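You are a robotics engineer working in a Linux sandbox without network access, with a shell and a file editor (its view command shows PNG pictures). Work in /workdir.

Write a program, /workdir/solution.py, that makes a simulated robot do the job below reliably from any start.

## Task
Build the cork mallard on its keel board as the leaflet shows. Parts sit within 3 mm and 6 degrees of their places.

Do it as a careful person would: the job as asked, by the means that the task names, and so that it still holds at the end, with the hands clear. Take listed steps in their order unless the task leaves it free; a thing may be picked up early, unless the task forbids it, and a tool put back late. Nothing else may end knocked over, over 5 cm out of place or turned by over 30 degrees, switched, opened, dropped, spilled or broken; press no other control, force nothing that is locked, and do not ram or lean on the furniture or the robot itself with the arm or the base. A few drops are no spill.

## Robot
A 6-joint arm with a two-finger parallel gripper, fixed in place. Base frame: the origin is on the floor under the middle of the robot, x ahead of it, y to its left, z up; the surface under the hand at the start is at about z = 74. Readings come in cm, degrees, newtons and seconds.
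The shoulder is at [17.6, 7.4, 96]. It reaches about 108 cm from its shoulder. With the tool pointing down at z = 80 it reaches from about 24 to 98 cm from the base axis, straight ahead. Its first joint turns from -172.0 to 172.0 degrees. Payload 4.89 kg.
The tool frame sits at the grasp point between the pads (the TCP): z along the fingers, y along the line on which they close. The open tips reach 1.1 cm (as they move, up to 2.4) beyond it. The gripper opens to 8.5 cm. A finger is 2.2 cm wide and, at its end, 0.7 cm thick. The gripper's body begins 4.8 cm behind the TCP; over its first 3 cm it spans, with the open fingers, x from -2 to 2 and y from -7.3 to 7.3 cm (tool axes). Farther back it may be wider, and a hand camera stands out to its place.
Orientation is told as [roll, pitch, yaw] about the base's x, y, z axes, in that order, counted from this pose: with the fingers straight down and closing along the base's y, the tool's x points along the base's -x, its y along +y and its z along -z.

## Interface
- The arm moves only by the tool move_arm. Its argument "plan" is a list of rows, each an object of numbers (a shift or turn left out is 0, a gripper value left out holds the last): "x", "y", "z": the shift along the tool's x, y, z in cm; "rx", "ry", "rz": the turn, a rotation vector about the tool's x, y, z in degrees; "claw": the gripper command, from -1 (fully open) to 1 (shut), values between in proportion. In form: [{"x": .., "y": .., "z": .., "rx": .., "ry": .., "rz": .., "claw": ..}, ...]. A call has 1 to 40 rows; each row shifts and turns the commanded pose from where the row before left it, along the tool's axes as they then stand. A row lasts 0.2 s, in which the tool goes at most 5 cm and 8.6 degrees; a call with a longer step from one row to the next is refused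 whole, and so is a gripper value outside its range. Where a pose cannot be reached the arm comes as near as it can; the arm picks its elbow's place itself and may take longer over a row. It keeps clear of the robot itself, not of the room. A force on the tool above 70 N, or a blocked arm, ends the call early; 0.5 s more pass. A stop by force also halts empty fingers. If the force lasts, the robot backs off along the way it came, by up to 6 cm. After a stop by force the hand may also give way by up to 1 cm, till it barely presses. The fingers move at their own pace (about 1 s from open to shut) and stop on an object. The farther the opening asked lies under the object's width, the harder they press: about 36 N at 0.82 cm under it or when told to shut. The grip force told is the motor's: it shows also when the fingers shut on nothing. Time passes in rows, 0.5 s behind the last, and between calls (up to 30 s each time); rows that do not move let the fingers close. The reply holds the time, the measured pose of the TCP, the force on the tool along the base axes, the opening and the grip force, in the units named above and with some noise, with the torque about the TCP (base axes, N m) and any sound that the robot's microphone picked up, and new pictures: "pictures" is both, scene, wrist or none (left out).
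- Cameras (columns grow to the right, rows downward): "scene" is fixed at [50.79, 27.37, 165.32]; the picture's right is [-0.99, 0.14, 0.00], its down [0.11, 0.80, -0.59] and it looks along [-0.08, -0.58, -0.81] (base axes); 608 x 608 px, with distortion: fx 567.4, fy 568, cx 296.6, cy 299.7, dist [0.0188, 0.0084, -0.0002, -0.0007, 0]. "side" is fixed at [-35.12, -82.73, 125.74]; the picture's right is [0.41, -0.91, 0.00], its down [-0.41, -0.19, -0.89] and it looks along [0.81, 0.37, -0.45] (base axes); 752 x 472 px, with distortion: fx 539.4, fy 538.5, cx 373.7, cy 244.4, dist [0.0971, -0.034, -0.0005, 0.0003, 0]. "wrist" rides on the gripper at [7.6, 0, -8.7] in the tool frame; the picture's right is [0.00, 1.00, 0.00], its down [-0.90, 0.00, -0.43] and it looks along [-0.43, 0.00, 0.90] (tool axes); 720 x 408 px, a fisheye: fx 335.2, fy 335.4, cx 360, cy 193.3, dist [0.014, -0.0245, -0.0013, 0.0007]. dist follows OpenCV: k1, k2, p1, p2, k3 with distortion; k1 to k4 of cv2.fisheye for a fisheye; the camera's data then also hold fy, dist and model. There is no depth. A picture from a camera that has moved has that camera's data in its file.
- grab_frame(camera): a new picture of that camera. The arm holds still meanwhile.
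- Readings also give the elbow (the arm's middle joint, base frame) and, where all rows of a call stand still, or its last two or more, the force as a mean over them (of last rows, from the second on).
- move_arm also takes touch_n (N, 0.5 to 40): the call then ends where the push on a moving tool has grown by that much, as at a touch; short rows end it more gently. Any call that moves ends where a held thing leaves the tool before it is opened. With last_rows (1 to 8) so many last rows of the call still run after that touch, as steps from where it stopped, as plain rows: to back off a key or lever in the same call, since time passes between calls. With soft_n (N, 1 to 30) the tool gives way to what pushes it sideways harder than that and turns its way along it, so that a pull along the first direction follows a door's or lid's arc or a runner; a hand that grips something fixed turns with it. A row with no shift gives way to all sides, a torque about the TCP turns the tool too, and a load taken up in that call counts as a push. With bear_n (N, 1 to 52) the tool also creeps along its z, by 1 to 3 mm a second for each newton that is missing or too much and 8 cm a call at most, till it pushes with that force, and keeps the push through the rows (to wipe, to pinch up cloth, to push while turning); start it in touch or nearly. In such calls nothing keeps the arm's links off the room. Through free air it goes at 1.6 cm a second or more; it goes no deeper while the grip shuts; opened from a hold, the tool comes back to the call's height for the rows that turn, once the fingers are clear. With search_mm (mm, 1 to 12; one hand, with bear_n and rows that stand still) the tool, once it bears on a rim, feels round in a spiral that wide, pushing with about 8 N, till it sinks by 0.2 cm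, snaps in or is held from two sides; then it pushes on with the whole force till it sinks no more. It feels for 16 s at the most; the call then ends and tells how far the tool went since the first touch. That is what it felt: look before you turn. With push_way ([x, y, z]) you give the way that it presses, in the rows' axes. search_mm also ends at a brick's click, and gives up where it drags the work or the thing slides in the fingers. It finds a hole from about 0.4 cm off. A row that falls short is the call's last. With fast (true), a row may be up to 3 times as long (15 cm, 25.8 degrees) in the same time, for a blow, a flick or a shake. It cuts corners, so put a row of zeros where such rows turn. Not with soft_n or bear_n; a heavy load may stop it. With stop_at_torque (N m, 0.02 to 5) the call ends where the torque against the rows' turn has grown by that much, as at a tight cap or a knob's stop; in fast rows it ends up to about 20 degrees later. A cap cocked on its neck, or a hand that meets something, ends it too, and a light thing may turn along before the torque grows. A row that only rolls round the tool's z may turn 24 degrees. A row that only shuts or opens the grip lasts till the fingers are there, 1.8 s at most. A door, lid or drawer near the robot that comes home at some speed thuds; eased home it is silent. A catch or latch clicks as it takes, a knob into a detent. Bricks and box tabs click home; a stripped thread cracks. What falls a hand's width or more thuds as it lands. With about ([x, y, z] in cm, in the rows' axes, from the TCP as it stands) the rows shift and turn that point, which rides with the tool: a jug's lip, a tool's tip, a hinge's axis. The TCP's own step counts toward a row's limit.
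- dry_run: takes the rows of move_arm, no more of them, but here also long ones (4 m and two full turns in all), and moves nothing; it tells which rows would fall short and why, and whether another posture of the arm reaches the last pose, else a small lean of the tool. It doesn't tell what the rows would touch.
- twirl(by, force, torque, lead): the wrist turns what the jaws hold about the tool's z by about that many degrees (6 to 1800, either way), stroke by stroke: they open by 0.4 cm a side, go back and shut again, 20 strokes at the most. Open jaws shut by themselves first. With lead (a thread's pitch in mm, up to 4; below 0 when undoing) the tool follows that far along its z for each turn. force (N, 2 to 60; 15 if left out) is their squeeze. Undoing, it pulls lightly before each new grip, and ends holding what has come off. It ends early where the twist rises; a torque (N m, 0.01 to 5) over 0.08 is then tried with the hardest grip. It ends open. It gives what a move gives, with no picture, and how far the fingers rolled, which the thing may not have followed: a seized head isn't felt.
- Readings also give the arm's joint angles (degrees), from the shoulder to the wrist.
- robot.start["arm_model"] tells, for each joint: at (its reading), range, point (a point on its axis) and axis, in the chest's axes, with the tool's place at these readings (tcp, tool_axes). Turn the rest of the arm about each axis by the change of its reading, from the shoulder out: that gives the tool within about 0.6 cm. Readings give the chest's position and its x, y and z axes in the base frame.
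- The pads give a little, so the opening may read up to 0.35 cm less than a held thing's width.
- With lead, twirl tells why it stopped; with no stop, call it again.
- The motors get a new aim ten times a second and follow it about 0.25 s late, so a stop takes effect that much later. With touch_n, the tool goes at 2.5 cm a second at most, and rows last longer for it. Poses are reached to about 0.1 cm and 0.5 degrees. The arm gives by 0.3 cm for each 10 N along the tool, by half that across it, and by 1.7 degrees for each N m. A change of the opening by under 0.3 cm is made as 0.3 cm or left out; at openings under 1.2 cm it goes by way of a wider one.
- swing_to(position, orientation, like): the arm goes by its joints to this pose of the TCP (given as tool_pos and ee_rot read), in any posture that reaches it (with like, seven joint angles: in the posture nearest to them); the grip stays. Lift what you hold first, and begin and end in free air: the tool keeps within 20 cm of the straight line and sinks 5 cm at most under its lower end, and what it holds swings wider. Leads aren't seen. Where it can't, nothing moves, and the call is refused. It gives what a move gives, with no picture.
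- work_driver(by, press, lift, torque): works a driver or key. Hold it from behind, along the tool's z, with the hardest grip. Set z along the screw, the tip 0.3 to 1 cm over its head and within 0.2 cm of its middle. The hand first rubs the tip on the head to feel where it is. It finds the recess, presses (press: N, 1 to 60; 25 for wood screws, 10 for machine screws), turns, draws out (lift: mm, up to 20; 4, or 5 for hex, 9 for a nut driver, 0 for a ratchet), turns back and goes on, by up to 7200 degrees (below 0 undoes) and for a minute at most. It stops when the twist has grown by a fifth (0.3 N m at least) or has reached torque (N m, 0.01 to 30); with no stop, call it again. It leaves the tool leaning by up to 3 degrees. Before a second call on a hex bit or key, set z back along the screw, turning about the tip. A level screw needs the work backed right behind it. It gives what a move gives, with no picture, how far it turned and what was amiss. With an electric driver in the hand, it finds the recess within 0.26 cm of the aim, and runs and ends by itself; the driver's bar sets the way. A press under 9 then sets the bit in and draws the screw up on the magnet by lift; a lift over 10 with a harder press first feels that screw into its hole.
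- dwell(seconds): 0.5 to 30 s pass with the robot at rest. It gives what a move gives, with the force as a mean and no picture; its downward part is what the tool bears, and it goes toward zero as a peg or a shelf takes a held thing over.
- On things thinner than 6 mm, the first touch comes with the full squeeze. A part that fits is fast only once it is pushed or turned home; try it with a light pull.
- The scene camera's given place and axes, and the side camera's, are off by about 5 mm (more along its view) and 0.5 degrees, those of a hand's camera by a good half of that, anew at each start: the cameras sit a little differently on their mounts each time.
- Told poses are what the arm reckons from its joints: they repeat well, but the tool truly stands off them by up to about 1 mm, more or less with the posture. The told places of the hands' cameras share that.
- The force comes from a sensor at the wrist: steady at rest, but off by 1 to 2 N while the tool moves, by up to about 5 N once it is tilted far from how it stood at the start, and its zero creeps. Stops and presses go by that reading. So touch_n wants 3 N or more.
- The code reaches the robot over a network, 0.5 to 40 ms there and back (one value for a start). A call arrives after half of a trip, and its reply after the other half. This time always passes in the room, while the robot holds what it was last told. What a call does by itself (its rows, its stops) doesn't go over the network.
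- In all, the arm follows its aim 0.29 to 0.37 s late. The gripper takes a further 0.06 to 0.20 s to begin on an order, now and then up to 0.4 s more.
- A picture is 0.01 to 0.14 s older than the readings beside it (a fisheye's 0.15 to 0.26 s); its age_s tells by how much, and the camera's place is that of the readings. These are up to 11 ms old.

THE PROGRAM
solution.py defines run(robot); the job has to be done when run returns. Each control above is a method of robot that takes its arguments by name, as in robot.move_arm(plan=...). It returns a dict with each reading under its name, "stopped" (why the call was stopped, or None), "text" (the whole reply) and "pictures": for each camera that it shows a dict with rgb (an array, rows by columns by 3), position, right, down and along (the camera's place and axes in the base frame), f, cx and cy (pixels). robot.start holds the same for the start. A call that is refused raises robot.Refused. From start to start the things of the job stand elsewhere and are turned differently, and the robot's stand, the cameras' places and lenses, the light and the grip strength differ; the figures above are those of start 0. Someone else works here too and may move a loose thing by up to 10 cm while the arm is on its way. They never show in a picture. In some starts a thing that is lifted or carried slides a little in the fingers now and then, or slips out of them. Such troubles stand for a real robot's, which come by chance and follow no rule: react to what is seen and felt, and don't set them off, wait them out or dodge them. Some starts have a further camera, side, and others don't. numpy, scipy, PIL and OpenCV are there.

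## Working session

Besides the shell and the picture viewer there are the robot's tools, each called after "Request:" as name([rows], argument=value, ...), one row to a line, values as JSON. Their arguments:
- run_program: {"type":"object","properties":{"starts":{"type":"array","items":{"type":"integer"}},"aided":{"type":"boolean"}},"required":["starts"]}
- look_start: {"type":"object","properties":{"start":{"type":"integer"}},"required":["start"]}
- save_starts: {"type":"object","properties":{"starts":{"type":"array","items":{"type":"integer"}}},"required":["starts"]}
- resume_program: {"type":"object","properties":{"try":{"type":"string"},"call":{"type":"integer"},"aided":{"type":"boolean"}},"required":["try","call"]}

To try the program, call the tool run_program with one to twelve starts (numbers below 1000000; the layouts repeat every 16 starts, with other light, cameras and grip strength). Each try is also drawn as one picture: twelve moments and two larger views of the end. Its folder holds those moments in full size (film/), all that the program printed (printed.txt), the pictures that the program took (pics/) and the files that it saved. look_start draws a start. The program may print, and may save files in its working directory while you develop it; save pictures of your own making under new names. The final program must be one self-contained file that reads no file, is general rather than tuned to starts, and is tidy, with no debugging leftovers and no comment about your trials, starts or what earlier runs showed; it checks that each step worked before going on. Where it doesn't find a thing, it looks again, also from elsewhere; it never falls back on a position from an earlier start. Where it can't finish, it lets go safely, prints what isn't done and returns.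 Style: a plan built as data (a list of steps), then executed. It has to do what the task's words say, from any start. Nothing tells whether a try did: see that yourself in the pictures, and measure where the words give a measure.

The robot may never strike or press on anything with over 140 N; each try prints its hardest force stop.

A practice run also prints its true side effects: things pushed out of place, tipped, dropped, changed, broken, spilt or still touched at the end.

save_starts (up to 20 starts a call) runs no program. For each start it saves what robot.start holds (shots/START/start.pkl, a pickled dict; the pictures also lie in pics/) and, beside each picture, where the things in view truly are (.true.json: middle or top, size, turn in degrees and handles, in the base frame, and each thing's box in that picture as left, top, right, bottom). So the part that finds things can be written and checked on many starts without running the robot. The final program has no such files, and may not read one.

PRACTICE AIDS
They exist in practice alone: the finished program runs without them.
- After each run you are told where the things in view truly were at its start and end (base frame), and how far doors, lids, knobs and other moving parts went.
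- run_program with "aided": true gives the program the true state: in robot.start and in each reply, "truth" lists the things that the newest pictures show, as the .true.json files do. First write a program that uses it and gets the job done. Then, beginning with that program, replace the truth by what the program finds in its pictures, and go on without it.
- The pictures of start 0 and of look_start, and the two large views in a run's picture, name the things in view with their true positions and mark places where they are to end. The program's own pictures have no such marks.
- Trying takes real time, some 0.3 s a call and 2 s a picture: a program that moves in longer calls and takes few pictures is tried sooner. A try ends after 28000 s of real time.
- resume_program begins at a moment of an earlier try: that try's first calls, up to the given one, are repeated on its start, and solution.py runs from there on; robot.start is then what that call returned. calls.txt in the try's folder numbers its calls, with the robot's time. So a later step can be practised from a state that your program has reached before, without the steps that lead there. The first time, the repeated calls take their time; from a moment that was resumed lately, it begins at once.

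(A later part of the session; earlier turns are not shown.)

View /workdir/start0/pics/000_scene.png

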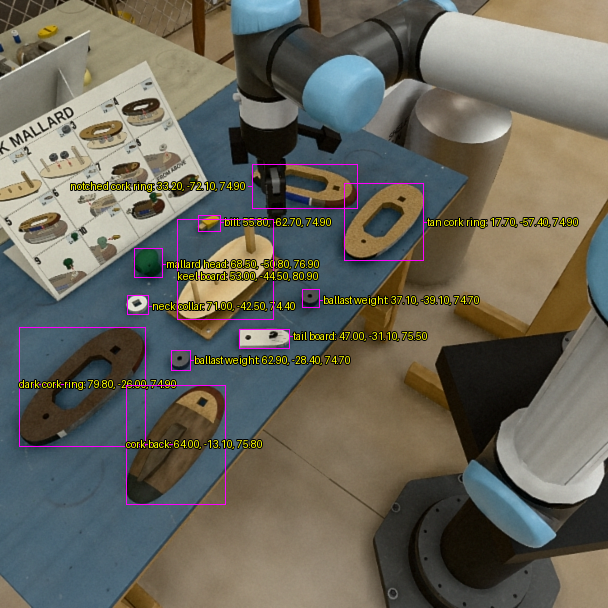

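```bash
cd /workdir && ls runs; ls runs/007*; sed -n 1,140p runs/007_start2/printed.txt 2>/dev/null | cut -c1-260 || true
```

```text
002_start4
003_start0
004_start0
005_start0
006_start0
007_start1
007_start2
007_start3
008_start16
008_start17
008_start18
008_start19
008_start20
008_start21
008_start22
008_start23
009_start24
009_start25
009_start26
009_start27
009_start28
009_start29
009_start30
009_start31
runs/007_start1:
film
film.png
pics
printed.txt
solution.py

runs/007_start2:
calls.txt
film
film.png
o001.jpg
o002.jpg
o003.jpg
o004.jpg
o005.jpg
o006.jpg
o007.jpg
o008.jpg
o009.jpg
o010.jpg
o011.jpg
o012.jpg
o013.jpg
o014.jpg
o015.jpg
o016.jpg
o017.jpg
o018.jpg
o019.jpg
o020.jpg
o021.jpg
o022.jpg
o023.jpg
o024.jpg
o025.jpg
o026.jpg
o027.jpg
o028.jpg
o029.jpg
o030.jpg
o031.jpg
o032.jpg
o033.jpg
o034.jpg
o035.jpg
o036.jpg
o037.jpg
o038.jpg
o039.jpg
o040.jpg
o041.jpg
o042.jpg
o043.jpg
o044.jpg
o045.jpg
o046.jpg
o047.jpg
o048.jpg
o049.jpg
o050.jpg
o051.jpg
o052.jpg
o053.jpg
pics
printed.txt
solution.py

runs/007_start3:
calls.txt
film
film.png
o001.jpg
o002.jpg
o003.jpg
o004.jpg
o005.jpg
o006.jpg
o007.jpg
o008.jpg
o009.jpg
o010.jpg
o011.jpg
o012.jpg
o013.jpg
o014.jpg
o015.jpg
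o016.jpg
o017.jpg
o018.jpg
o019.jpg
o020.jpg
o021.jpg
o022.jpg
o023.jpg
o024.jpg
o025.jpg
o026.jpg
o027.jpg
o028.jpg
o029.jpg
o030.jpg
o031.jpg
o032.jpg
o033.jpg
o034.jpg
o035.jpg
o036.jpg
o037.jpg
o038.jpg
o039.jpg
o040.jpg
o041.jpg
o042.jpg
o043.jpg
o044.jpg
o045.jpg
o046.jpg
o047.jpg
o048.jpg
o049.jpg
o050.jpg
o051.jpg
o052.jpg
pics
printed.txt
solution.py
81.6993351945768 13.405067999999998 9.996848000000002 24.203477000000003 (23.774484395134955, np.float64(-80.07106568520355), np.float64(-80.07106568520355))
    d [ 0.02 -0.   -0.02] [ 0.1  0.1 -0. ] 20 {} 4.7 [54.6, -50.12, 90.23] [-0.1, 0.0, -135.0] F [-0.5, 0.3, 0.7] w 8.51 0.1 None []
    d [ 0.02 -0.   -0.01] [0.1 0.1 0.1] 2 {'pictures': 'wrist'} 5.8 [54.6, -50.12, 90.24] [-0.1, 0.0, -134.9] F [-0.5, 0.7, 0.6] w 8.51 0.0 None []
    d [ 0.04  0.04 -0.03] [-0.1  0.1 -0.2] 14 {} 9.4 [56.75, -47.95, 91.22] [-0.1, 0.0, -45.2] F [-0.9, -0.1, -0.2] w 8.51 0.1 None []
    d [ 0.04  0.04 -0.03] [-0.1  0.1 -0.2] 2 {'pictures': 'wrist'} 10.5 [56.75, -47.95, 91.22] [-0.1, 0.0, -45.2] F [-0.8, 0.0, -0.1] w 8.51 0.1 None []
    d [ 0.04  0.01 -0.02] [ 0.1  0.1 -0. ] 25 {} 16.2 [56.75, -47.98, 91.23] [0.0, -0.1, 135.0] F [-0.7, 0.0, -0.2] w 8.51 0.0 None []
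    d [ 0.04  0.01 -0.02] [ 0.1  0.1 -0. ] 2 {'pictures': 'wrist'} 17.3 [56.75, -47.98, 91.23] [0.0, -0.1, 135.0] F [-0.6, 0.1, -0.3] w 8.51 0.1 None []
    d [ 0.05  0.05 -0.03] [-0.1 -0.1  0.1] 36 {} 25.2 [58.88, -45.82, 90.22] [-0.1, 0.0, 45.1] F [-0.9, -0.4, 0.6] w 8.51 0.0 None []
    d [ 0.05  0.05 -0.03] [-0.1 -0.1  0.1] 2 {'pictures': 'wrist'} 26.3 [58.88, -45.82, 90.22] [-0.1, 0.0, 45.1] F [-0.8, -0.3, 0.5] w 8.51 0.0 None []
keel [ 56.72 -47.95  78.71] [  -0.    -0.  -135.1] 0.9533954510611464 [ 0.18 -0.12  0.16  0.02  0.06 -0.07]
    d [ 0.02  0.03 -0.03] [ 0.1 -0.2 -0.1] 4 {} 28.0 [56.81, -47.85, 91.07] [-0.1, -0.2, 44.8] F [-0.8, -0.1, 0.2] w 0.0 22.7 None []
    d [ 0.04  0.02 -0.04] [ 0.1 -0.1 -0.1] 3 {} 29.3 [56.83, -47.86, 83.06] [0.0, -0.2, 44.8] F [-0.8, -0.1, 0.3] w 0.0 21.5 None []
    d [0.06 0.02 1.01] [-0.  -0.1 -0.1] 19 {'touch_n': 4} 33.1 [56.85, -47.86, 80.61] [-0.1, -0.1, 44.8] F [-0.7, -0.2, 1.1] w 0.0 17.1 stopped in row 16: the force on the tool changed by as much as was asked; the commanded pose now lies on the row's line, as 
    d [0.04 0.03 0.05] [ 0.1  0.2 -0.1] 2 {} 34.2 [58.18, -46.51, 84.26] [0.2, 0.1, 44.8] F [-1.3, -0.3, 0.0] w 0.0 21.8 None []
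    d [0.04 0.01 0.04] [ 0.1  0.2 -0.1] 2 {'pictures': 'wrist'} 35.3 [58.18, -46.53, 84.25] [0.2, 0.1, 44.8] F [-1.0, -0.3, -0.2] w 0.0 21.6 None []
keel [ 56.72 -47.95  78.21] [  -0.    -0.  -135.2] 0.9476483468799395 [ 0.16 -0.31  0.6   0.08  0.08 -0.01]
== ballast weight
    d [0.04 0.07 0.01] [0.1 0.1 0.2] 30 {} 42.4 [43.74, -63.33, 82.54] [-0.1, 0.0, -136.8] F [-1.3, -0.1, 0.0] w 8.51 0.0 None []
    d [0.05 0.07 0.04] [ 0.1 -0.   0.2] 2 {'pictures': 'wrist'} 43.5 [43.75, -63.33, 82.57] [-0.1, 0.1, -136.8] F [-0.9, -0.2, 0.1] w 8.51 0.0 None []
table [0.02 0.01 0.  ] [0. 0. 0.] 0.9074219838061318
    d [0.07 0.08 0.06] [ 0.   0.  -0.1] 4 {} 45.0 [43.76, -63.34, 80.09] [0.0, 0.0, -137.1] F [-0.8, 0.4, 0.4] w 5.43 0.1 None []
    d [0.   0.06 0.04] [ 0.   0.  -0.1] 8 {'touch_n': 6} 47.3 [43.69, -63.36, 76.57] [0.0, 0.0, -137.1] F [-0.2, 0.0, 0.4] w 5.43 0.1 None []
    d [0.   0.06 0.04] [ 0.   0.  -0.1] 1 {} 48.8 [43.69, -63.36, 76.57] [0.0, 0.0, -137.1] F [-0.4, 0.4, 0.3] w 3.25 26.3 None []
    d [0.   0.06 0.04] [ 0.   0.  -0.1] 2 {} 49.9 [43.69, -63.36, 76.57] [0.0, 0.0, -137.1] F [-0.6, 0.6, 0.5] w 3.25 26.1 None []
    d [0.   0.06 0.04] [ 0.   0.  -0.1] 2 {'pictures': 'wrist'} 51.0 [43.69, -63.36, 76.57] [0.0, 0.0, -137.1] F [-0.7, 0.3, 0.7] w 3.25 26.4 None []
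 gripped [-0.02 -0.03  0.08] [ 0.1 -0.4 -0.1] 0.922964828228074
    d [ 0.03  0.04 -0.03] [ 0.2  0.1 -0.1] 15 {} 54.8 [55.05, -49.59, 83.46] [-0.3, 0.5, -135.4] F [-0.7, 0.7, -0.7] w 3.25 26.3 None []
    d [ 0.03  0.04 -0.03] [ 0.3  0.1 -0.1] 2 {'pictures': 'wrist'} 55.9 [55.05, -49.59, 83.46] [-0.4, 0.5, -135.4] F [-1.1, 0.8, -0.6] w 3.25 26.6 None []
 hover [-0.01 -0.    0.01] [-0.2 -0.1 -0.1] 0.7472108936507776
    d [ 0.05  0.01 -0.05] [-0.1  0.1  0.1] 2 {} 57.0 [55.05, -49.62, 82.83] [0.1, 0.3, -135.0] F [-0.4, 0.6, -0.8] w 3.25 26.4 None []
err [-0.03  0.02  2.1 ] [-0.  -0.2  0.1]
    d [0.07 0.03 0.64] [-0.1  0.1  0.1] 12 {'touch_n': 8} 59.9 [55.07, -49.6, 80.77] [0.1, 0.3, -135.0] F [-1.0, 0.2, 0.1] w 3.25 26.4 stopped in row 12: the force on the tool changed by as much as was asked; the commanded pose now lies on the row's line, as f
end [-0.06  0.02  0.04] [-0.  -0.2  0.1]
    d [-0.01  0.    0.  ] [0. 0. 0.] 2 {'pictures': 'wrist'} 61.0 [55.06, -49.6, 80.77] [0.1, 0.3, -135.0] F [-0.9, 0.0, 0.0] w 3.25 26.9 None []
 seated [ 0.   -0.01 -0.03] [-0.2  0.2 -0.3] 0.6828697883079609
end [-0.05  0.01  0.01] [-0.3  0.  -0.2]
    d [-0.01  0.    0.  ] [0. 0. 0.] 3 {} 62.6 [55.06, -49.6, 80.77] [0.1, 0.3, -135.0] F [-1.4, 0.6, -0.1] w 4.28 0.1 None []
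    d [-0.02  0.    0.  ] [ 0. -0.  0.] 3 {} 63.9 [55.05, -49.6, 86.77] [0.1, 0.3, -135.0] F [-0.9, -0.2, 0.0] w 4.28 0.0 None []
    d [-0.02  0.   -0.02] [ 0. -0.  0.] 1 {} 65.4 [55.05, -49.6, 86.75] [0.1, 0.3, -135.0] F [-0.6, -0.2, 0.2] w 8.48 0.0 None []
    d [-0.03  0.   -0.01] [ 0. -0.  0.] 2 {'pictures': 'wrist'} 66.5 [55.04, -49.6, 86.76] [0.1, 0.3, -135.0] F [-0.9, -0.3, -0.1] w 8.48 0.0 None []
done [-0.02  0.03  0.02] [ 0.1 -0.2 -0.2] 0.8279157939086761
== ballast weight
    d [ 0.02 -0.04 -0.09] [0.2 0.1 0. ] 28 {} 72.8 [39.52, -56.54, 82.44] [0.2, -0.1, 44.0] F [-1.2, 0.8, 0.4] w 8.48 0.1 None []
    d [ 0.03 -0.04 -0.06] [0.2 0.1 0. ] 2 {'pictures': 'wrist'} 73.9 [39.53, -56.54, 82.47] [0.2, -0.1, 44.0] F [-1.2, 0.4, 0.6] w 8.48 0.2 None []
table [ 0.   -0.08  0.  ] [ 0.  0. -0.] 0.8976393821698399
    d [-0.02  0.01 -0.08] [0.2 0.1 0. ] 4 {} 75.5 [39.53, -56.54, 79.95] [0.2, -0.1, 44.0] F [-0.6, 0.1, 0.2] w 5.4 0.1 None []
    d [-0.   -0.03 -0.09] [0.2 0.1 0. ] 8 {'touch_n': 6} 77.8 [39.55, -56.58, 76.44] [0.2, -0.1, 44.0] F [-1.1, 0.1, 0.8] w 5.4 0.2 None []
    d [-0.01 -0.02 -0.09] [0.2 0.1 0. ] 1 {} 80.0 [39.54, -56.57, 76.44] [0.2, -0.1, 44.0] F [-1.1, 0.6, 1.1] w 3.25 26.8 None []
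    d [-0.01 -0.02 -0.09] [0.2 0.1 0. ] 2 {} 81.1 [39.54, -56.57, 76.44] [0.2, -0.1, 44.0] F [-1.1, 0.6, 1.1] w 3.25 26.7 None []
    d [-0.01 -0.02 -0.09] [0.2 0.1 0. ] 2 {'pictures': 'wrist'} 82.2 [39.54, -56.57, 76.44] [0.2, -0.1, 44.0] F [-1.5, 0.4, 1.3] w 3.25 26.8 None []
 gripped [ 0.01 -0.03  0.03] [-0.   0.   0.2] 0.860407814030332
    d [ 0.07 -0.01 -0.11] [-0.  -0.1  0.4] 31 {} 89.1 [58.68, -46.13, 83.3] [0.3, -0.1, -135.0] F [-0.8, 0.6, -1.1] w 3.25 26.6 None []
    d [ 0.07 -0.01 -0.15] [-0.  -0.1 -0.1] 2 {'pictures': 'wrist'} 90.2 [58.68, -46.13, 83.26] [0.3, -0.1, -135.5] F [-0.8, 0.4, -1.1] w 3.25 26.4 None []
 hover [0.02 0.03 0.03] [-0.3 -0.5  0. ] 0.6455472069873305
    d [-0.01 -0.04 -0.14] [-0.2 -0.  -0.1] 2 {} 91.4 [58.57, -46.13, 82.63] [0.7, 0.2, -135.5] F [-0.6, 0.5, -0.6] w 3.25 27.0 None []
err [0.04 0.03 2.01] [ 0.2 -0.2 -0.1]
    d [ 0.02 -0.04  0.65] [-0.2 -0.  -0.1] 12 {'touch_n': 8} 94.3 [58.6, -46.13, 80.67] [0.7, 0.2, -135.5] F [-0.5, 0.5, 1.1] w 3.25 26.4 stopped in row 12: the force on the tool changed by as much as was asked; the commanded pose now lies on the row's line, a
end [0.02 0.05 0.05] [ 0.2 -0.2 -0.1]
    d [0. 0. 0.] [0. 0. 0.] 2 {'pictures': 'wrist'} 95.4 [58.6, -46.13, 80.67] [0.7, 0.2, -135.5] F [-0.8, 0.3, 0.3] w 3.25 27.1 None []
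 seated [-0.03 -0.    0.01] [-0.3  0.4 -0.3] 0.58713571493099
end [-0.01  0.05  0.05] [-0.1  0.2 -0.3]
    d [0.   0.01 0.  ] [0. 0. 0.] 3 {} 97.1 [58.6, -46.12, 80.67] [0.7, 0.2, -135.5] F [-1.0, 0.5, 0.5] w 4.28 0.1 None []
    d [0.02 0.01 0.01] [-0. -0.  0.] 3 {} 98.4 [58.62, -46.12, 86.68] [0.7, 0.2, -135.5] F [-0.6, 0.6, 0.3] w 4.28 0.1 None []
    d [0.02 0.01 0.  ] [-0. -0.  0.] 1 {} 99.9 [58.62, -46.12, 86.67] [0.7, 0.2, -135.5] F [-0.7, 0.9, 0.3] w 8.51 0.1 None []
    d [0.02 0.01 0.  ] [-0. -0.  0.] 2 {'pictures': 'wrist'} 101.0 [58.62, -46.12, 86.67] [0.7, 0.2, -135.5] F [-0.3, 0.7, 0.2] w 8.51 0.2 None []
done [ 0.03  0.03 -0.02] [-0.1 -0.3  0.1] 0.776315128091725
== tan cork ring
    d [-0.01  0.02  0.04] [-0.1  0.1 -0.3] 15 {} 104.8 [24.38, -67.32, 82.67] [0.0, -0.1, -132.3] F [-1.2, 0.8, 0.4] w 8.51 0.0 None []
    d [-0.01  0.03  0.05] [ 0.  -0.  -0.3] 2 {'pictures': 'wrist'} 105.9 [24.38, -67.31, 82.68] [0.0, 0.0, -132.3] F [-1.1, 1.0, 0.3] w 8.51 0.0 None []
table [-0.02 -0.05  0.  ] [ 0.   0.  -0.4] 0.9416300325083128
    d [ 0.04 -0.01  0.04] [ 0.  -0.   0.3] 4 {} 107.5 [24.39, -67.32, 80.17] [0.0, 0.0, -132.1] F [-0.2, 0.5, 0.8] w 4.37 0.0 None []
    d [ 0.03 -0.02  0.06] [ 0.  -0.   0.3] 8 {'touch_n': 6} 109.8 [24.38, -67.33, 76.69] [0.0, 0.0, -132.1] F [-0.7, 0.0, 0.6] w 4.37 0.0 None []
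    d [ 0.03 -0.02  0.07] [0.1 0.1 0.3] 1 {} 111.1 [24.38, -67.33, 76.7] [-0.1, 0.0, -132.1] F [-1.1, -0.1, 0.7] w 2.72 26.9 None []
    d [ 0.03 -0.01  0.08] [0.1 0.1 0.3] 2 {} 112.2 [24.38, -67.32, 76.71] [-0.2, 0.0, -132.1] F [-1.0, 0.1, 0.9] w 2.72 27.1 None []
    d [ 0.03 -0.02  0.08] [0.1 0.1 0.3] 2 {'pictures': 'wrist'} 113.3 [24.38, -67.33, 76.71] [-0.2, 0.0, -132.1] F [-1.0, 0.0, 1.2] w 2.72 26.6 None []
 gripped [-0.05  0.07  0.05] [ 0.3 -0.1 -0.2] 0.9699710362320172
    d [ 0.07 -0.   -0.05] [0.  0.1 0.2] 20 {} 118.0 [59.71, -50.94, 90.39] [-0.6, 0.0, -134.6] F [-1.4, 0.4, -0.9] w 2.69 27.3 None []
    d [ 0.07  0.01 -0.07] [0.  0.1 0.2] 2 {'pictures': 'wrist'} 119.2 [59.71, -50.93, 90.37] [-0.6, 0.0, -134.6] F [-1.4, 0.3, -0.8] w 2.69 26.7 None []
 hover [ 0.01  0.02 -0.04] [ 0.8 -0.1 -0.1] 0.9297778004209364
    d [ 0.05 -0.03 -0.11] [-0.  -0.1  0.1] 2 {} 120.3 [59.71, -50.96, 89.72] [-1.2, 0.2, -134.6] F [-1.2, 0.3, 0.1] w 2.69 27.3 None []
err [-0.01  0.05  8.84] [0.1 0.1 0.1]
    d [ 0.11 -0.02  0.59] [0.4 0.5 0.2] 40 {'touch_n': 8} 128.9 [59.77, -50.95, 80.87] [-1.9, 0.1, -134.5] F [-0.8, 0.6, -0.1] w 2.69 27.1 stopped in row 40: the force on the tool changed by as much as was asked; the commanded pose now lies on the row's line, 
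end [-0.05  0.06  0.04] [-0.6 -0.1  0.2]
    d [0. 0. 0.] [0. 0. 0.] 2 {'pictures': 'wrist'} 130.0 [59.77, -50.95, 80.87] [-1.9, 0.1, -134.5] F [-0.3, 0.4, -0.1] w 2.69 27.1 None []
 seated [-0.03  0.05 -0.05] [ 0.7 -0.1 -0.2] 0.8953913098234149
end [-0.08  0.1  -0.01] [ 0.1 -0.1 -0. ]
    d [ 0.   -0.01  0.  ] [0. 0. 0.] 3 {} 131.8 [59.77, -50.96, 80.87] [-1.9, 0.1, -134.5] F [-0.2, 0.1, -0.1] w 3.67 0.1 None []
    d [ 0.02  0.01 -0.04] [-0. -0.  0.] 3 {} 133.1 [59.79, -50.94, 86.83] [-1.9, 0.1, -134.5] F [-0.3, 0.7, -0.4] w 3.67 0.1 None []
    d [ 0.03  0.01 -0.04] [-0. -0.  0.] 1 {} 134.8 [59.8, -50.94, 86.83] [-1.9, 0.1, -134.5] F [-0.5, 0.5, -0.3] w 8.51 0.0 None []
    d [ 0.03  0.01 -0.04] [-0. -0.  0.] 2 {'pictures': 'wrist'} 135.9 [59.8, -50.94, 86.83] [-1.9, 0.1, -134.5] F [-0.6, 0.4, -0.6] w 8.51 0.0 None []
done [-0.06  0.08 -0.01] [ 0.1 -0.1  0. ] 0.9021023675965325
== dark cork ring
    d [ 0.01  0.   -0.09] [-0.2  0.1  0.2] 38 {} 144.3 [82.5, -36.91, 82.54] [0.2, 0.1, 122.2] F [-0.3, 0.1, 0.2] w 8.51 0.1 None []
    d [ 0.01  0.   -0.07] [-0.2  0.1  0.2] 2 {'pictures': 'wrist'} 145.4 [82.5, -36.91, 82.56] [0.2, 0.1, 122.2] F [-0.3, 0.1, -0.1] w 8.51 0.0 None []
table [-0.14  0.02  0.  ] [ 0.   0.  -0.3] 0.9137320572929832
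    d [ 0.03 -0.06 -0.12] [-0.1  0.2  0.2] 4 {} 146.9 [82.57, -37.08, 80.01] [0.2, 0.0, 121.9] F [-0.8, 0.0, 1.3] w 4.45 0.1 None []
    d [ 0.   -0.06 -0.11] [-0.2  0.3  0.2] 8 {'touch_n': 6} 149.2 [82.54, -37.08, 76.52] [0.3, 0.0, 121.9] F [-1.3, 0.4, 0.5] w 4.45 0.1 None []
    d [ 0.   -0.06 -0.1 ] [-0.2  0.3  0.2] 1 {} 150.7 [82.54, -37.08, 76.53] [0.3, 0.0, 121.9] F [-0.8, 0.2, 0.5] w 2.8 26.7 None []
    d [ 0.   -0.06 -0.1 ] [-0.2  0.3  0.2] 2 {} 151.8 [82.54, -37.08, 76.53] [0.3, 0.0, 121.9] F [-1.0, 0.7, 0.1] w 2.8 26.9 None []
    d [ 0.   -0.07 -0.1 ] [-0.2  0.3  0.2] 2 {'pictures': 'wrist'} 152.9 [82.54, -37.09, 76.53] [0.3, 0.0, 121.9] F [-1.8, 0.4, 0.9] w 2.8 26.2 None []
 gripped [-0.    0.05  0.01] [ 0.3  0.1 -0.2] 0.9028747721082898
    d [ 0.05 -0.07 -0.1 ] [-0.  -0.1  0.3] 39 {} 161.5 [59.78, -50.95, 90.2] [0.1, -0.1, -134.5] F [-0.4, 1.1, 0.0] w 2.8 26.4 None []
    d [ 0.06 -0.06 -0.13] [-0.1 -0.1 -0.2] 2 {'pictures': 'wrist'} 162.6 [59.79, -50.94, 90.17] [0.2, -0.1, -135.0] F [-1.6, 1.3, 0.3] w 2.8 26.9 None []
 hover [-0.01  0.03  0.01] [-0.1 -0.2 -0. ] 0.822979115190847
    d [ 0.06 -0.05 -0.11] [-0.2  0.  -0.2] 2 {} 163.7 [59.75, -50.93, 89.59] [0.2, -0.1, -135.0] F [-0.4, -0.2, -0.4] w 2.8 27.1 None []
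err [-0.01  0.08  7.04] [ 0.1 -0.1 -0.2]
    d [ 0.11 -0.04  0.56] [-0.2 -0.   0. ] 32 {'touch_n': 8} 170.6 [59.8, -50.92, 82.51] [0.3, -0.1, -134.8] F [-1.1, 1.1, 1.4] w 2.8 26.5 stopped in row 32: the force on the tool changed by as much as was asked; the commanded pose now lies on the row's line, 
end [-0.04  0.12 -0.05] [ 0.2 -0.1  0. ]
    d [0. 0. 0.] [ 0.1  0.1 -0.1] 2 {'pictures': 'wrist'} 171.7 [59.8, -50.92, 82.51] [0.2, -0.1, -134.9] F [-0.9, 1.1, 1.0] w 2.8 26.4 None []
 seated [0.03 0.01 0.02] [ 0.1  0.2 -0.1] 0.741094596624788
end [-0.02  0.12 -0.03] [ 0.2  0.  -0.1]
    d [0. 0. 0.] [ 0.1  0.1 -0.1] 3 {} 173.5 [59.8, -50.92, 82.51] [0.2, -0.1, -134.9] F [-0.3, 0.5, 1.1] w 3.81 0.1 None []
    d [ 0.   -0.06  0.01] [ 0.1  0.1 -0.1] 3 {} 174.8 [59.8, -50.98, 88.52] [0.2, -0.1, -134.9] F [-0.6, 1.1, -0.6] w 3.81 0.0 None []
    d [ 0.   -0.06  0.  ] [ 0.1  0.1 -0.1] 1 {} 176.7 [59.8, -50.98, 88.51] [0.2, -0.1, -134.9] F [-0.6, 1.1, -0.5] w 8.51 0.0 None []
    d [ 0.   -0.06  0.  ] [ 0.1  0.1 -0.1] 2 {'pictures': 'wrist'} 177.8 [59.8, -50.98, 88.51] [0.2, -0.1, -134.9] F [-0.7, 0.7, -0.3] w 8.51 0.1 None []
done [-0.03  0.12 -0.03] [ 0.  -0.1 -0. ] 0.6826382886230375
== notched cork ring
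    d [-0.04 -0.01 -0.09] [-0.   0.1 -0. ] 15 {} 181.6 [33.73, -80.43, 82.56] [-0.1, -0.1, -133.0] F [-1.0, 0.4, 0.5] w 8.51 0.1 None []
    d [-0.04 -0.01 -0.08] [-0.   0.1 -0. ] 2 {'pictures': 'wrist'} 182.7 [33.73, -80.43, 82.57] [-0.1, -0.1, -133.0] F [-0.7, 0.7, 0.7] w 8.51 0.1 None []
table [0.41 0.01 0.  ] [ 0.   0.  -0.2] 0.03946110373325211
    d [-0.04 -0.01 -0.08] [-0.   0.1 -0. ] 1 {} 183.6 [33.73, -80.43, 82.57] [-0.1, -0.1, -133.0] F [-1.0, 0.7, 0.4] w 8.51 0.1 None []
    d [ 0.01 -0.03 -0.03] [0.1 0.1 0.2] 5 {} 185.3 [33.49, -80.77, 88.62] [-0.1, 0.0, -133.0] F [-0.9, 0.0, 1.2] w 8.51 0.1 None []
    d [ 0.01 -0.04 -0.02] [-0.   0.1  0.2] 2 {'pictures': 'wrist'} 186.4 [33.49, -80.78, 88.63] [-0.1, -0.1, -133.0] F [-0.5, 0.0, 1.1] w 8.51 0.0 None []
LOST [{'name': 'notched cork ring', 'centre': [27.1, -73.8, 74.9], 'size': [25.1, 10.8, 1.7], 'yaw': -136.0, 'tilt': 0, 'foot_top_z': [74.0, 75.7]}]
== notched cork ring
    d [-0.02 -0.07 -0.03] [ 0.  -0.  -0.1] 8 {} 188.8 [30.0, -76.75, 82.62] [0.0, 0.0, -136.1] F [-0.4, 1.2, 0.3] w 8.51 0.1 None []
    d [-0.02 -0.08 -0.01] [ 0.  -0.  -0.1] 2 {'pictures': 'wrist'} 189.8 [30.0, -76.76, 82.64] [0.0, 0.0, -136.1] F [-0.5, 1.1, 0.4] w 8.51 0.0 None []
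table [-0.09 -0.01  0.  ] [ 0.   0.  -0.1] 0.8901130925854827
    d [-0.06 -0.04 -0.03] [-0.1 -0.1 -0. ] 4 {} 191.4 [30.02, -76.65, 80.12] [0.1, 0.0, -136.1] F [-1.4, 0.0, 0.7] w 4.23 0.1 None []
    d [-0.05 -0.03  0.01] [-0.1 -0.1 -0. ] 8 {'touch_n': 6} 193.7 [30.03, -76.64, 76.66] [0.1, 0.0, -136.1] F [-1.1, 0.7, 0.7] w 4.23 0.1 None []
    d [-0.05 -0.03  0.02] [ 0. -0. -0.] 1 {} 195.2 [30.03, -76.64, 76.67] [0.0, 0.0, -136.1] F [-1.1, 0.7, 0.7] w 2.52 26.9 None []
    d [-0.05 -0.03  0.02] [-0.1  0.  -0. ] 2 {} 196.3 [30.03, -76.64, 76.67] [0.1, -0.1, -136.1] F [-1.0, 0.7, 0.6] w 2.52 26.5 None []
    d [-0.05 -0.03  0.02] [-0.1  0.  -0. ] 2 {'pictures': 'wrist'} 197.4 [30.03, -76.64, 76.67] [0.1, -0.1, -136.1] F [-1.1, 0.9, 0.8] w 2.52 26.9 None []
 gripped [-0.04  0.06  0.03] [ 0.4 -0.3 -0.2] 0.878282498980093
    d [ 0.09 -0.03 -0.03] [-0.1 -0.1 -0.2] 21 {} 202.4 [59.6, -50.91, 90.38] [-0.1, 0.2, -135.2] F [-0.5, -0.4, -0.2] w 2.52 27.4 None []
    d [ 0.07 -0.04 -0.04] [-0.1 -0.1 -0.2] 2 {'pictures': 'wrist'} 203.5 [59.58, -50.92, 90.37] [-0.1, 0.2, -135.2] F [-0.5, -0.4, -0.2] w 2.52 26.3 None []
 hover [ 0.02 -0.01  0.03] [ 0.  -0.3  0.1] 0.8774766260554624
    d [ 0.08 -0.06 -0.06] [ 0.  -0.  -0.1] 2 {} 204.8 [59.6, -50.95, 89.72] [-0.3, 0.5, -135.2] F [-0.9, 0.2, 0.3] w 2.52 26.4 None []
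err [-0.02  0.1   5.34] [-0.   0.  -0.1]
    d [ 0.07 -0.05  0.61] [-0.2 -0.  -0. ] 25 {'touch_n': 8} 210.3 [59.59, -50.94, 84.39] [-0.1, 0.3, -135.1] F [-1.3, 1.5, 1.5] w 2.52 26.2 stopped in row 25: the force on the tool changed by as much as was asked; the commanded pose now lies on the row's line
```

```bash
cd /workdir && sed -n 140,300p runs/007_start2/printed.txt | grep -v "^    d" | cut -c1-200; grep -h "stopped" runs/00[3-7]*/printed.txt | sed 's/.*stopped/stopped/' | sed 's/row [0-9]*/row N/' | cut -c1-420 | sort | uniq -c; grep -h -i "left" runs/00[3-7]*/printed.txt | cut -c1-500 | head -5
```

```text
end [-0.01  0.09 -0.  ] [ 0.2 -0.2 -0. ]
 seated [-0.05  0.02  0.  ] [-0.2 -0.4 -0. ] 0.8382922260900785
end [-0.05  0.12  0.  ] [-0.  -0.5 -0. ]
done [-0.04  0.11 -0.12] [ 0.3 -0.2 -0.1] 0.8213550736362148
== tail board
table [-0.11 -0.03  0.  ] [0. 0. 0.] 0.8548910149008575
 gripped [ 0.04 -0.01  0.04] [ 0.3 -0.2 -0.3] 0.8175896905593483
 hover [-0.03  0.03 -0.04] [-0.   0.1 -0. ] 0.9541960882428069
err [0.07 0.07 2.12] [ 0.1 -0.  -0.5]
end [-0.02  0.08 -0.16] [ 0.   0.1 -0.2]
 seated [ 0.03 -0.02  0.08] [-0.4 -1.3 -0.2] 0.7643961967338032
end [ 0.02  0.07 -0.08] [-0.4 -1.2 -0.3]
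done [ 0.01  0.08 -0.16] [ 0.1  0.3 -0.3] 0.8446754399041692
== cork back
table [-0.15  0.04  0.  ] [0.  0.  0.2] 0.9369404707495579
 gripped [-0.01  0.1   0.04] [ 0.1  0.6 -0.2] 0.9695837196038268
 hover [-0.02 -0.01 -0.01] [-0.1 -0.   0. ] 0.9431448586935195
err [-0.05  0.01  3.64] [ 0.2 -0.1 -0.1]
end [-0.03  0.02 -0.11] [ 0.1 -0.  -0.1]
 seated [ 0.01  0.02 -0.03] [-0.4  0.6 -0.2] 0.7976468220224646
end [-0.03  0.04 -0.14] [-0.3  0.6 -0.2]
done [-0.01 -0.01 -0.17] [-0.5  0.6 -0.2] 0.8011507581874321
== neck collar
no grip
== mallard head
table [ 0.02 -0.07  0.  ] [0.  0.  0.2] 0.8109807883079901
 gripped [ 0.03 -0.01  0.02] [ 0.6 -0.5 -0.4] 0.7039356044916201
 hover [ 0.08 -0.03  0.01] [-0.  -0.3  0.2] 0.7390889252521783
err [-0.    0.06  1.79] [ 0.1 -0.2  0.2]
end [-0.04  0.04 -0.22] [ 0.1 -0.2  0.2]
push [-0.01  0.06 -0.23] [ 0.1 -0.2  0.2] [-2.39, 1.56, 10.46]
push [ 0.01  0.05 -0.27] [ 0.1 -0.2  0.2] [-3.28, 2.71, 14.08]
push [ 0.    0.02 -0.32] [-0.   0.2  0.2] [-3.49, 2.32, 18.33]
end [ 0.    0.01 -0.31] [0.1 0.  0.2]
 seated [-0.05  0.06  0.06] [0.5 0.1 0.3] 0.7784928104866708
end [-0.04  0.07 -0.25] [0.6 0.2 0.5]
done [-0.09  0.02 -0.3 ] [0.2 0.9 0.5] 0.803895154052185
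done [-0.13  0.15 -0.24] [1.7 1.7 0.1] 0.8093221070524571
== bill
table [ 0.03 -0.02  0.  ] [0.  0.  0.1] 0.8843211414335297
 gripped [-0.04 -0.02  0.01] [-0.1  0.3 -0.2] 0.7166833524887171
 hover [ 0.05 -0.05 -0.  ] [-0.5  0.2 -0.3] 0.7758578367978639
err [1.86 0.07 0.08] [-0. -0.  0.]
end [0.03 0.09 0.03] [-0.1 -0.3  0. ]
push [-0.01  0.08  0.07] [-0.  -0.2 -0.1] [-3.17, -1.66, 0.23]
push [-0.04  0.05  0.1 ] [-0.  -0.3 -0.1] [-4.24, -3.61, 0.39]
push [-0.1   0.02  0.2 ] [ 0.1 -0.5 -0.2] [-7.47, -6.25, 1.58]
end [0.08 0.03 0.01] [-0.   0.2 -0.1]
 seated [-0.    0.07 -0.07] [ 0.2 -1.8  0. ] 0.6283465937036199
end [ 0.08  0.1  -0.06] [ 0.1 -1.6 -0. ]
done [ 0.17  0.13 -0.41] [-0.1  0.1 -0.6] 0.41727763184149796
     23 stopped in row N: the force on the tool changed by as much as was asked; the commanded pose now lies on the row's line, as far along as the tool got"]
      4 stopped in row N: the held thing left the tool; the commanded pose is now the measured one']
      1 stopped', 'text', 'clock', 'tool_pos', 'ee_rot', 'contact_force', 'mean force', 'ft_torque', 'gripper_width', 'finger_force', 'joint angles', 'elbow', "joints allow a turn about the tool's z of", 'chest position', 'chest axes', 'truth', 'pictures'])
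      1 stopped': None, 'text': 'would fall short: row N (row 1: joint 3 at its end (1 is at the shoulder); short by 12.0 cm and 0.0 degrees; no clear posture reaches the last pose from here)', 'would fall short': 'row 1 (row 1: joint 3 at its end (1 is at the shoulder); short by 12.0 cm and 0.0 degrees; no clear posture reaches the last pose from here)', 'truth': [{'name': 'ballast weight', 'centre': [62.9, -28.4, 74.7], 's
    2 {} 49.6 [62.85, -28.48, 80.6] [-0.2, 0.1, -105.2] F [0.9, 0.8, -0.4] w 0.0 3.3 stopped in row 2: the held thing left the tool; the commanded pose is now the measured one ["joints allow a turn about the tool's z of: [100.0, -240.0]", 'stopped in row 2: the held thing left the tool; the commanded pose is now the measured one']
    2 {} 179.6 [31.53, -76.03, 80.7] [-0.2, -0.2, 153.8] F [0.4, 0.4, -0.6] w 0.0 14.0 stopped in row 2: the held thing left the tool; the commanded pose is now the measured one ["joints allow a turn about the tool's z of: [50.0, -300.0]", 'stopped in row 2: the held thing left the tool; the commanded pose is now the measured one']
    27 {} 277.9 [69.99, -42.94, 96.99] [0.1, -0.1, 21.2] F [1.0, 1.1, 0.0] w 0.0 27.5 stopped in row 5: the held thing left the tool; the commanded pose is now the measured one ["joints allow a turn about the tool's z of: [240.0, -110.0]", 'heard: thud', 'stopped in row 5: the held thing left the tool; the commanded pose is now the measured one']
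    27 {} 306.5 [66.78, -50.75, 96.98] [0.3, 0.2, -110.6] F [0.9, 0.4, -0.2] w 0.0 21.5 stopped in row 6: the held thing left the tool; the commanded pose is now the measured one ["joints allow a turn about the tool's z of: [110.0, -230.0]", 'heard: thud', 'stopped in row 6: the held thing left the tool; the commanded pose is now the measured one']
```

```bash
cd /workdir && cat t1.py; cat mont.py; head -c 1500 runs/007_start2/calls.txt
```

```text
from load import *
for s in map(int,sys.argv[1:]):
    st,out=pickle.load(open(glob.glob(f'runs/00[89]_start{s}/views.pkl')[0],'rb'))
    T=true_things([st['truth']]+[o['truth'] for o in out])
    t0=time.time();z=np.zeros(6)
    fixed=[View(p) for n,p in st['pictures'].items() if n!='wrist']
    F=Finder(fixed[:1],z)
    cells=F.table_cells(74)
    k=F.search(KEEL,[(77.6,cells)]);l=F.search(LEAFLET,[(74.55,widened(cells,20))],most=4)
    print(s,'scene: keel',[(round(a.quality,2),err(a,T)) for a in k][:2],'leaf',[(round(a.quality,2),err(a,T)) for a in l],round(time.time()-t0,1))
    V=[wview(o) for o in out]
    F=Finder(V[:3]+fixed[:1],z);cells=F.table_cells(74)
    k=Finder(V[:3],z).search(KEEL,[(77.6,cells)]);l=F.search(LEAFLET,[(74.55,widened(cells,20))],most=4)
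    print(s,'wrist: keel',[(round(a.quality,2),err(a,T)) for a in k][:2],'leaf',[(round(a.quality,2),err(a,T)) for a in l],round(time.time()-t0,1))
    f=fit_shape(KEEL.shape,k[0].place,V,z,(1,1,.1,0,0,3),reaches=(16,10,6,4,3,2,2),mount_spread=.5)
    F=Finder(V[:3],f.mount,[Thing(KEEL,f.place),Thing(CRADLE,f.place),Thing(STAND,l[0].place)])
    for kind in list(KINDS.values())[1:-1]:
        t0=time.time();r=F.search(kind,[(74,widened(cells,3))])
        n=2 if kind is WEIGHT else 1
        bad=len(r)<n or any(err(a,T)[0]>.4 or abs(err(a,T)[1])>12 or a.quality<.6 for a in r[:n]) or any(a.quality>.45 and err(a,T)[0]>3 for a in r[n:])
        if bad: print(f'    {kind.name:18}',[(round(a.quality,2),*map(float,err(a,T))) for a in r],round(time.time()-t0,1))
import cv2,sys,glob,numpy as np
def mont(ims,cols,out,scale=1):
    ims=[cv2.resize(i,None,fx=scale,fy=scale,interpolation=cv2.INTER_CUBIC if scale>1 else cv2.INTER_AREA) if scale!=1 else i for i in ims]
    H=max(i.shape[0] for i in ims);W=max(i.shape[1] for i in ims)
    ims=[cv2.copyMakeBorder(i,0,H-i.shape[0],0,W-i.shape[1],0) for i in ims]
    while len(ims)%cols: ims.append(np.zeros_like(ims[0]))
    cv2.imwrite(out,np.vstack([np.hstack(ims[k:k+cols]) for k in range(0,len(ims),cols)]))
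1 4.7 s move_arm
2 5.8 s move_arm
3 9.4 s move_arm
4 10.5 s move_arm
5 16.2 s move_arm
6 17.3 s move_arm
7 25.2 s move_arm
8 26.3 s move_arm
9 28.0 s move_arm
10 29.3 s move_arm
11 33.1 s move_arm
12 34.2 s move_arm
13 35.3 s move_arm
14 42.4 s move_arm
15 43.5 s move_arm
16 45.0 s move_arm
17 47.3 s move_arm
18 48.8 s move_arm
19 49.9 s move_arm
20 51.0 s move_arm
21 54.8 s move_arm
22 55.9 s move_arm
23 57.0 s move_arm
24 59.9 s move_arm
25 61.0 s move_arm
26 62.6 s move_arm
27 63.9 s move_arm
28 65.4 s move_arm
29 66.5 s move_arm
30 72.8 s move_arm
31 73.9 s move_arm
32 75.5 s move_arm
33 77.8 s move_arm
34 80.0 s move_arm
35 81.1 s move_arm
36 82.2 s move_arm
37 89.1 s move_arm
38 90.2 s move_arm
39 91.4 s move_arm
40 94.3 s move_arm
41 95.4 s move_arm
42 97.1 s move_arm
43 98.4 s move_arm
44 99.9 s move_arm
45 101.0 s move_arm
46 104.8 s move_arm
47 105.9 s move_arm
48 107.5 s move_arm
49 109.8 s move_arm
50 111.1 s move_arm
51 112.2 s move_arm
52 113.3 s move_arm
53 118.0 s move_arm
54 119.2 s move_arm
55 120.3 s move_arm
56 128.9 s move_arm
57 130.0 s move_arm
58 131.8 s move_arm
59 133.1 s move_arm
60 134.8 s move_arm
61 135.9 s move_arm
62 144.3 s move_arm
63 145.4 s move_arm
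64 146.9 s move_arm
65 149.2 s move_arm
66 150.7 s move_arm
67 151.8 s move_arm
68 152.9 s move_arm
69 161.5 s move_arm
70 162.6 s move_arm
71 163.7 s move_arm
72 170.6 s move_arm
73 171.7 s move_arm
74 173.5 s move_arm
75 174.8 s move_arm
76 176.7 s move_arm
77 177.8 s move_arm
78 181.6 s move_
```

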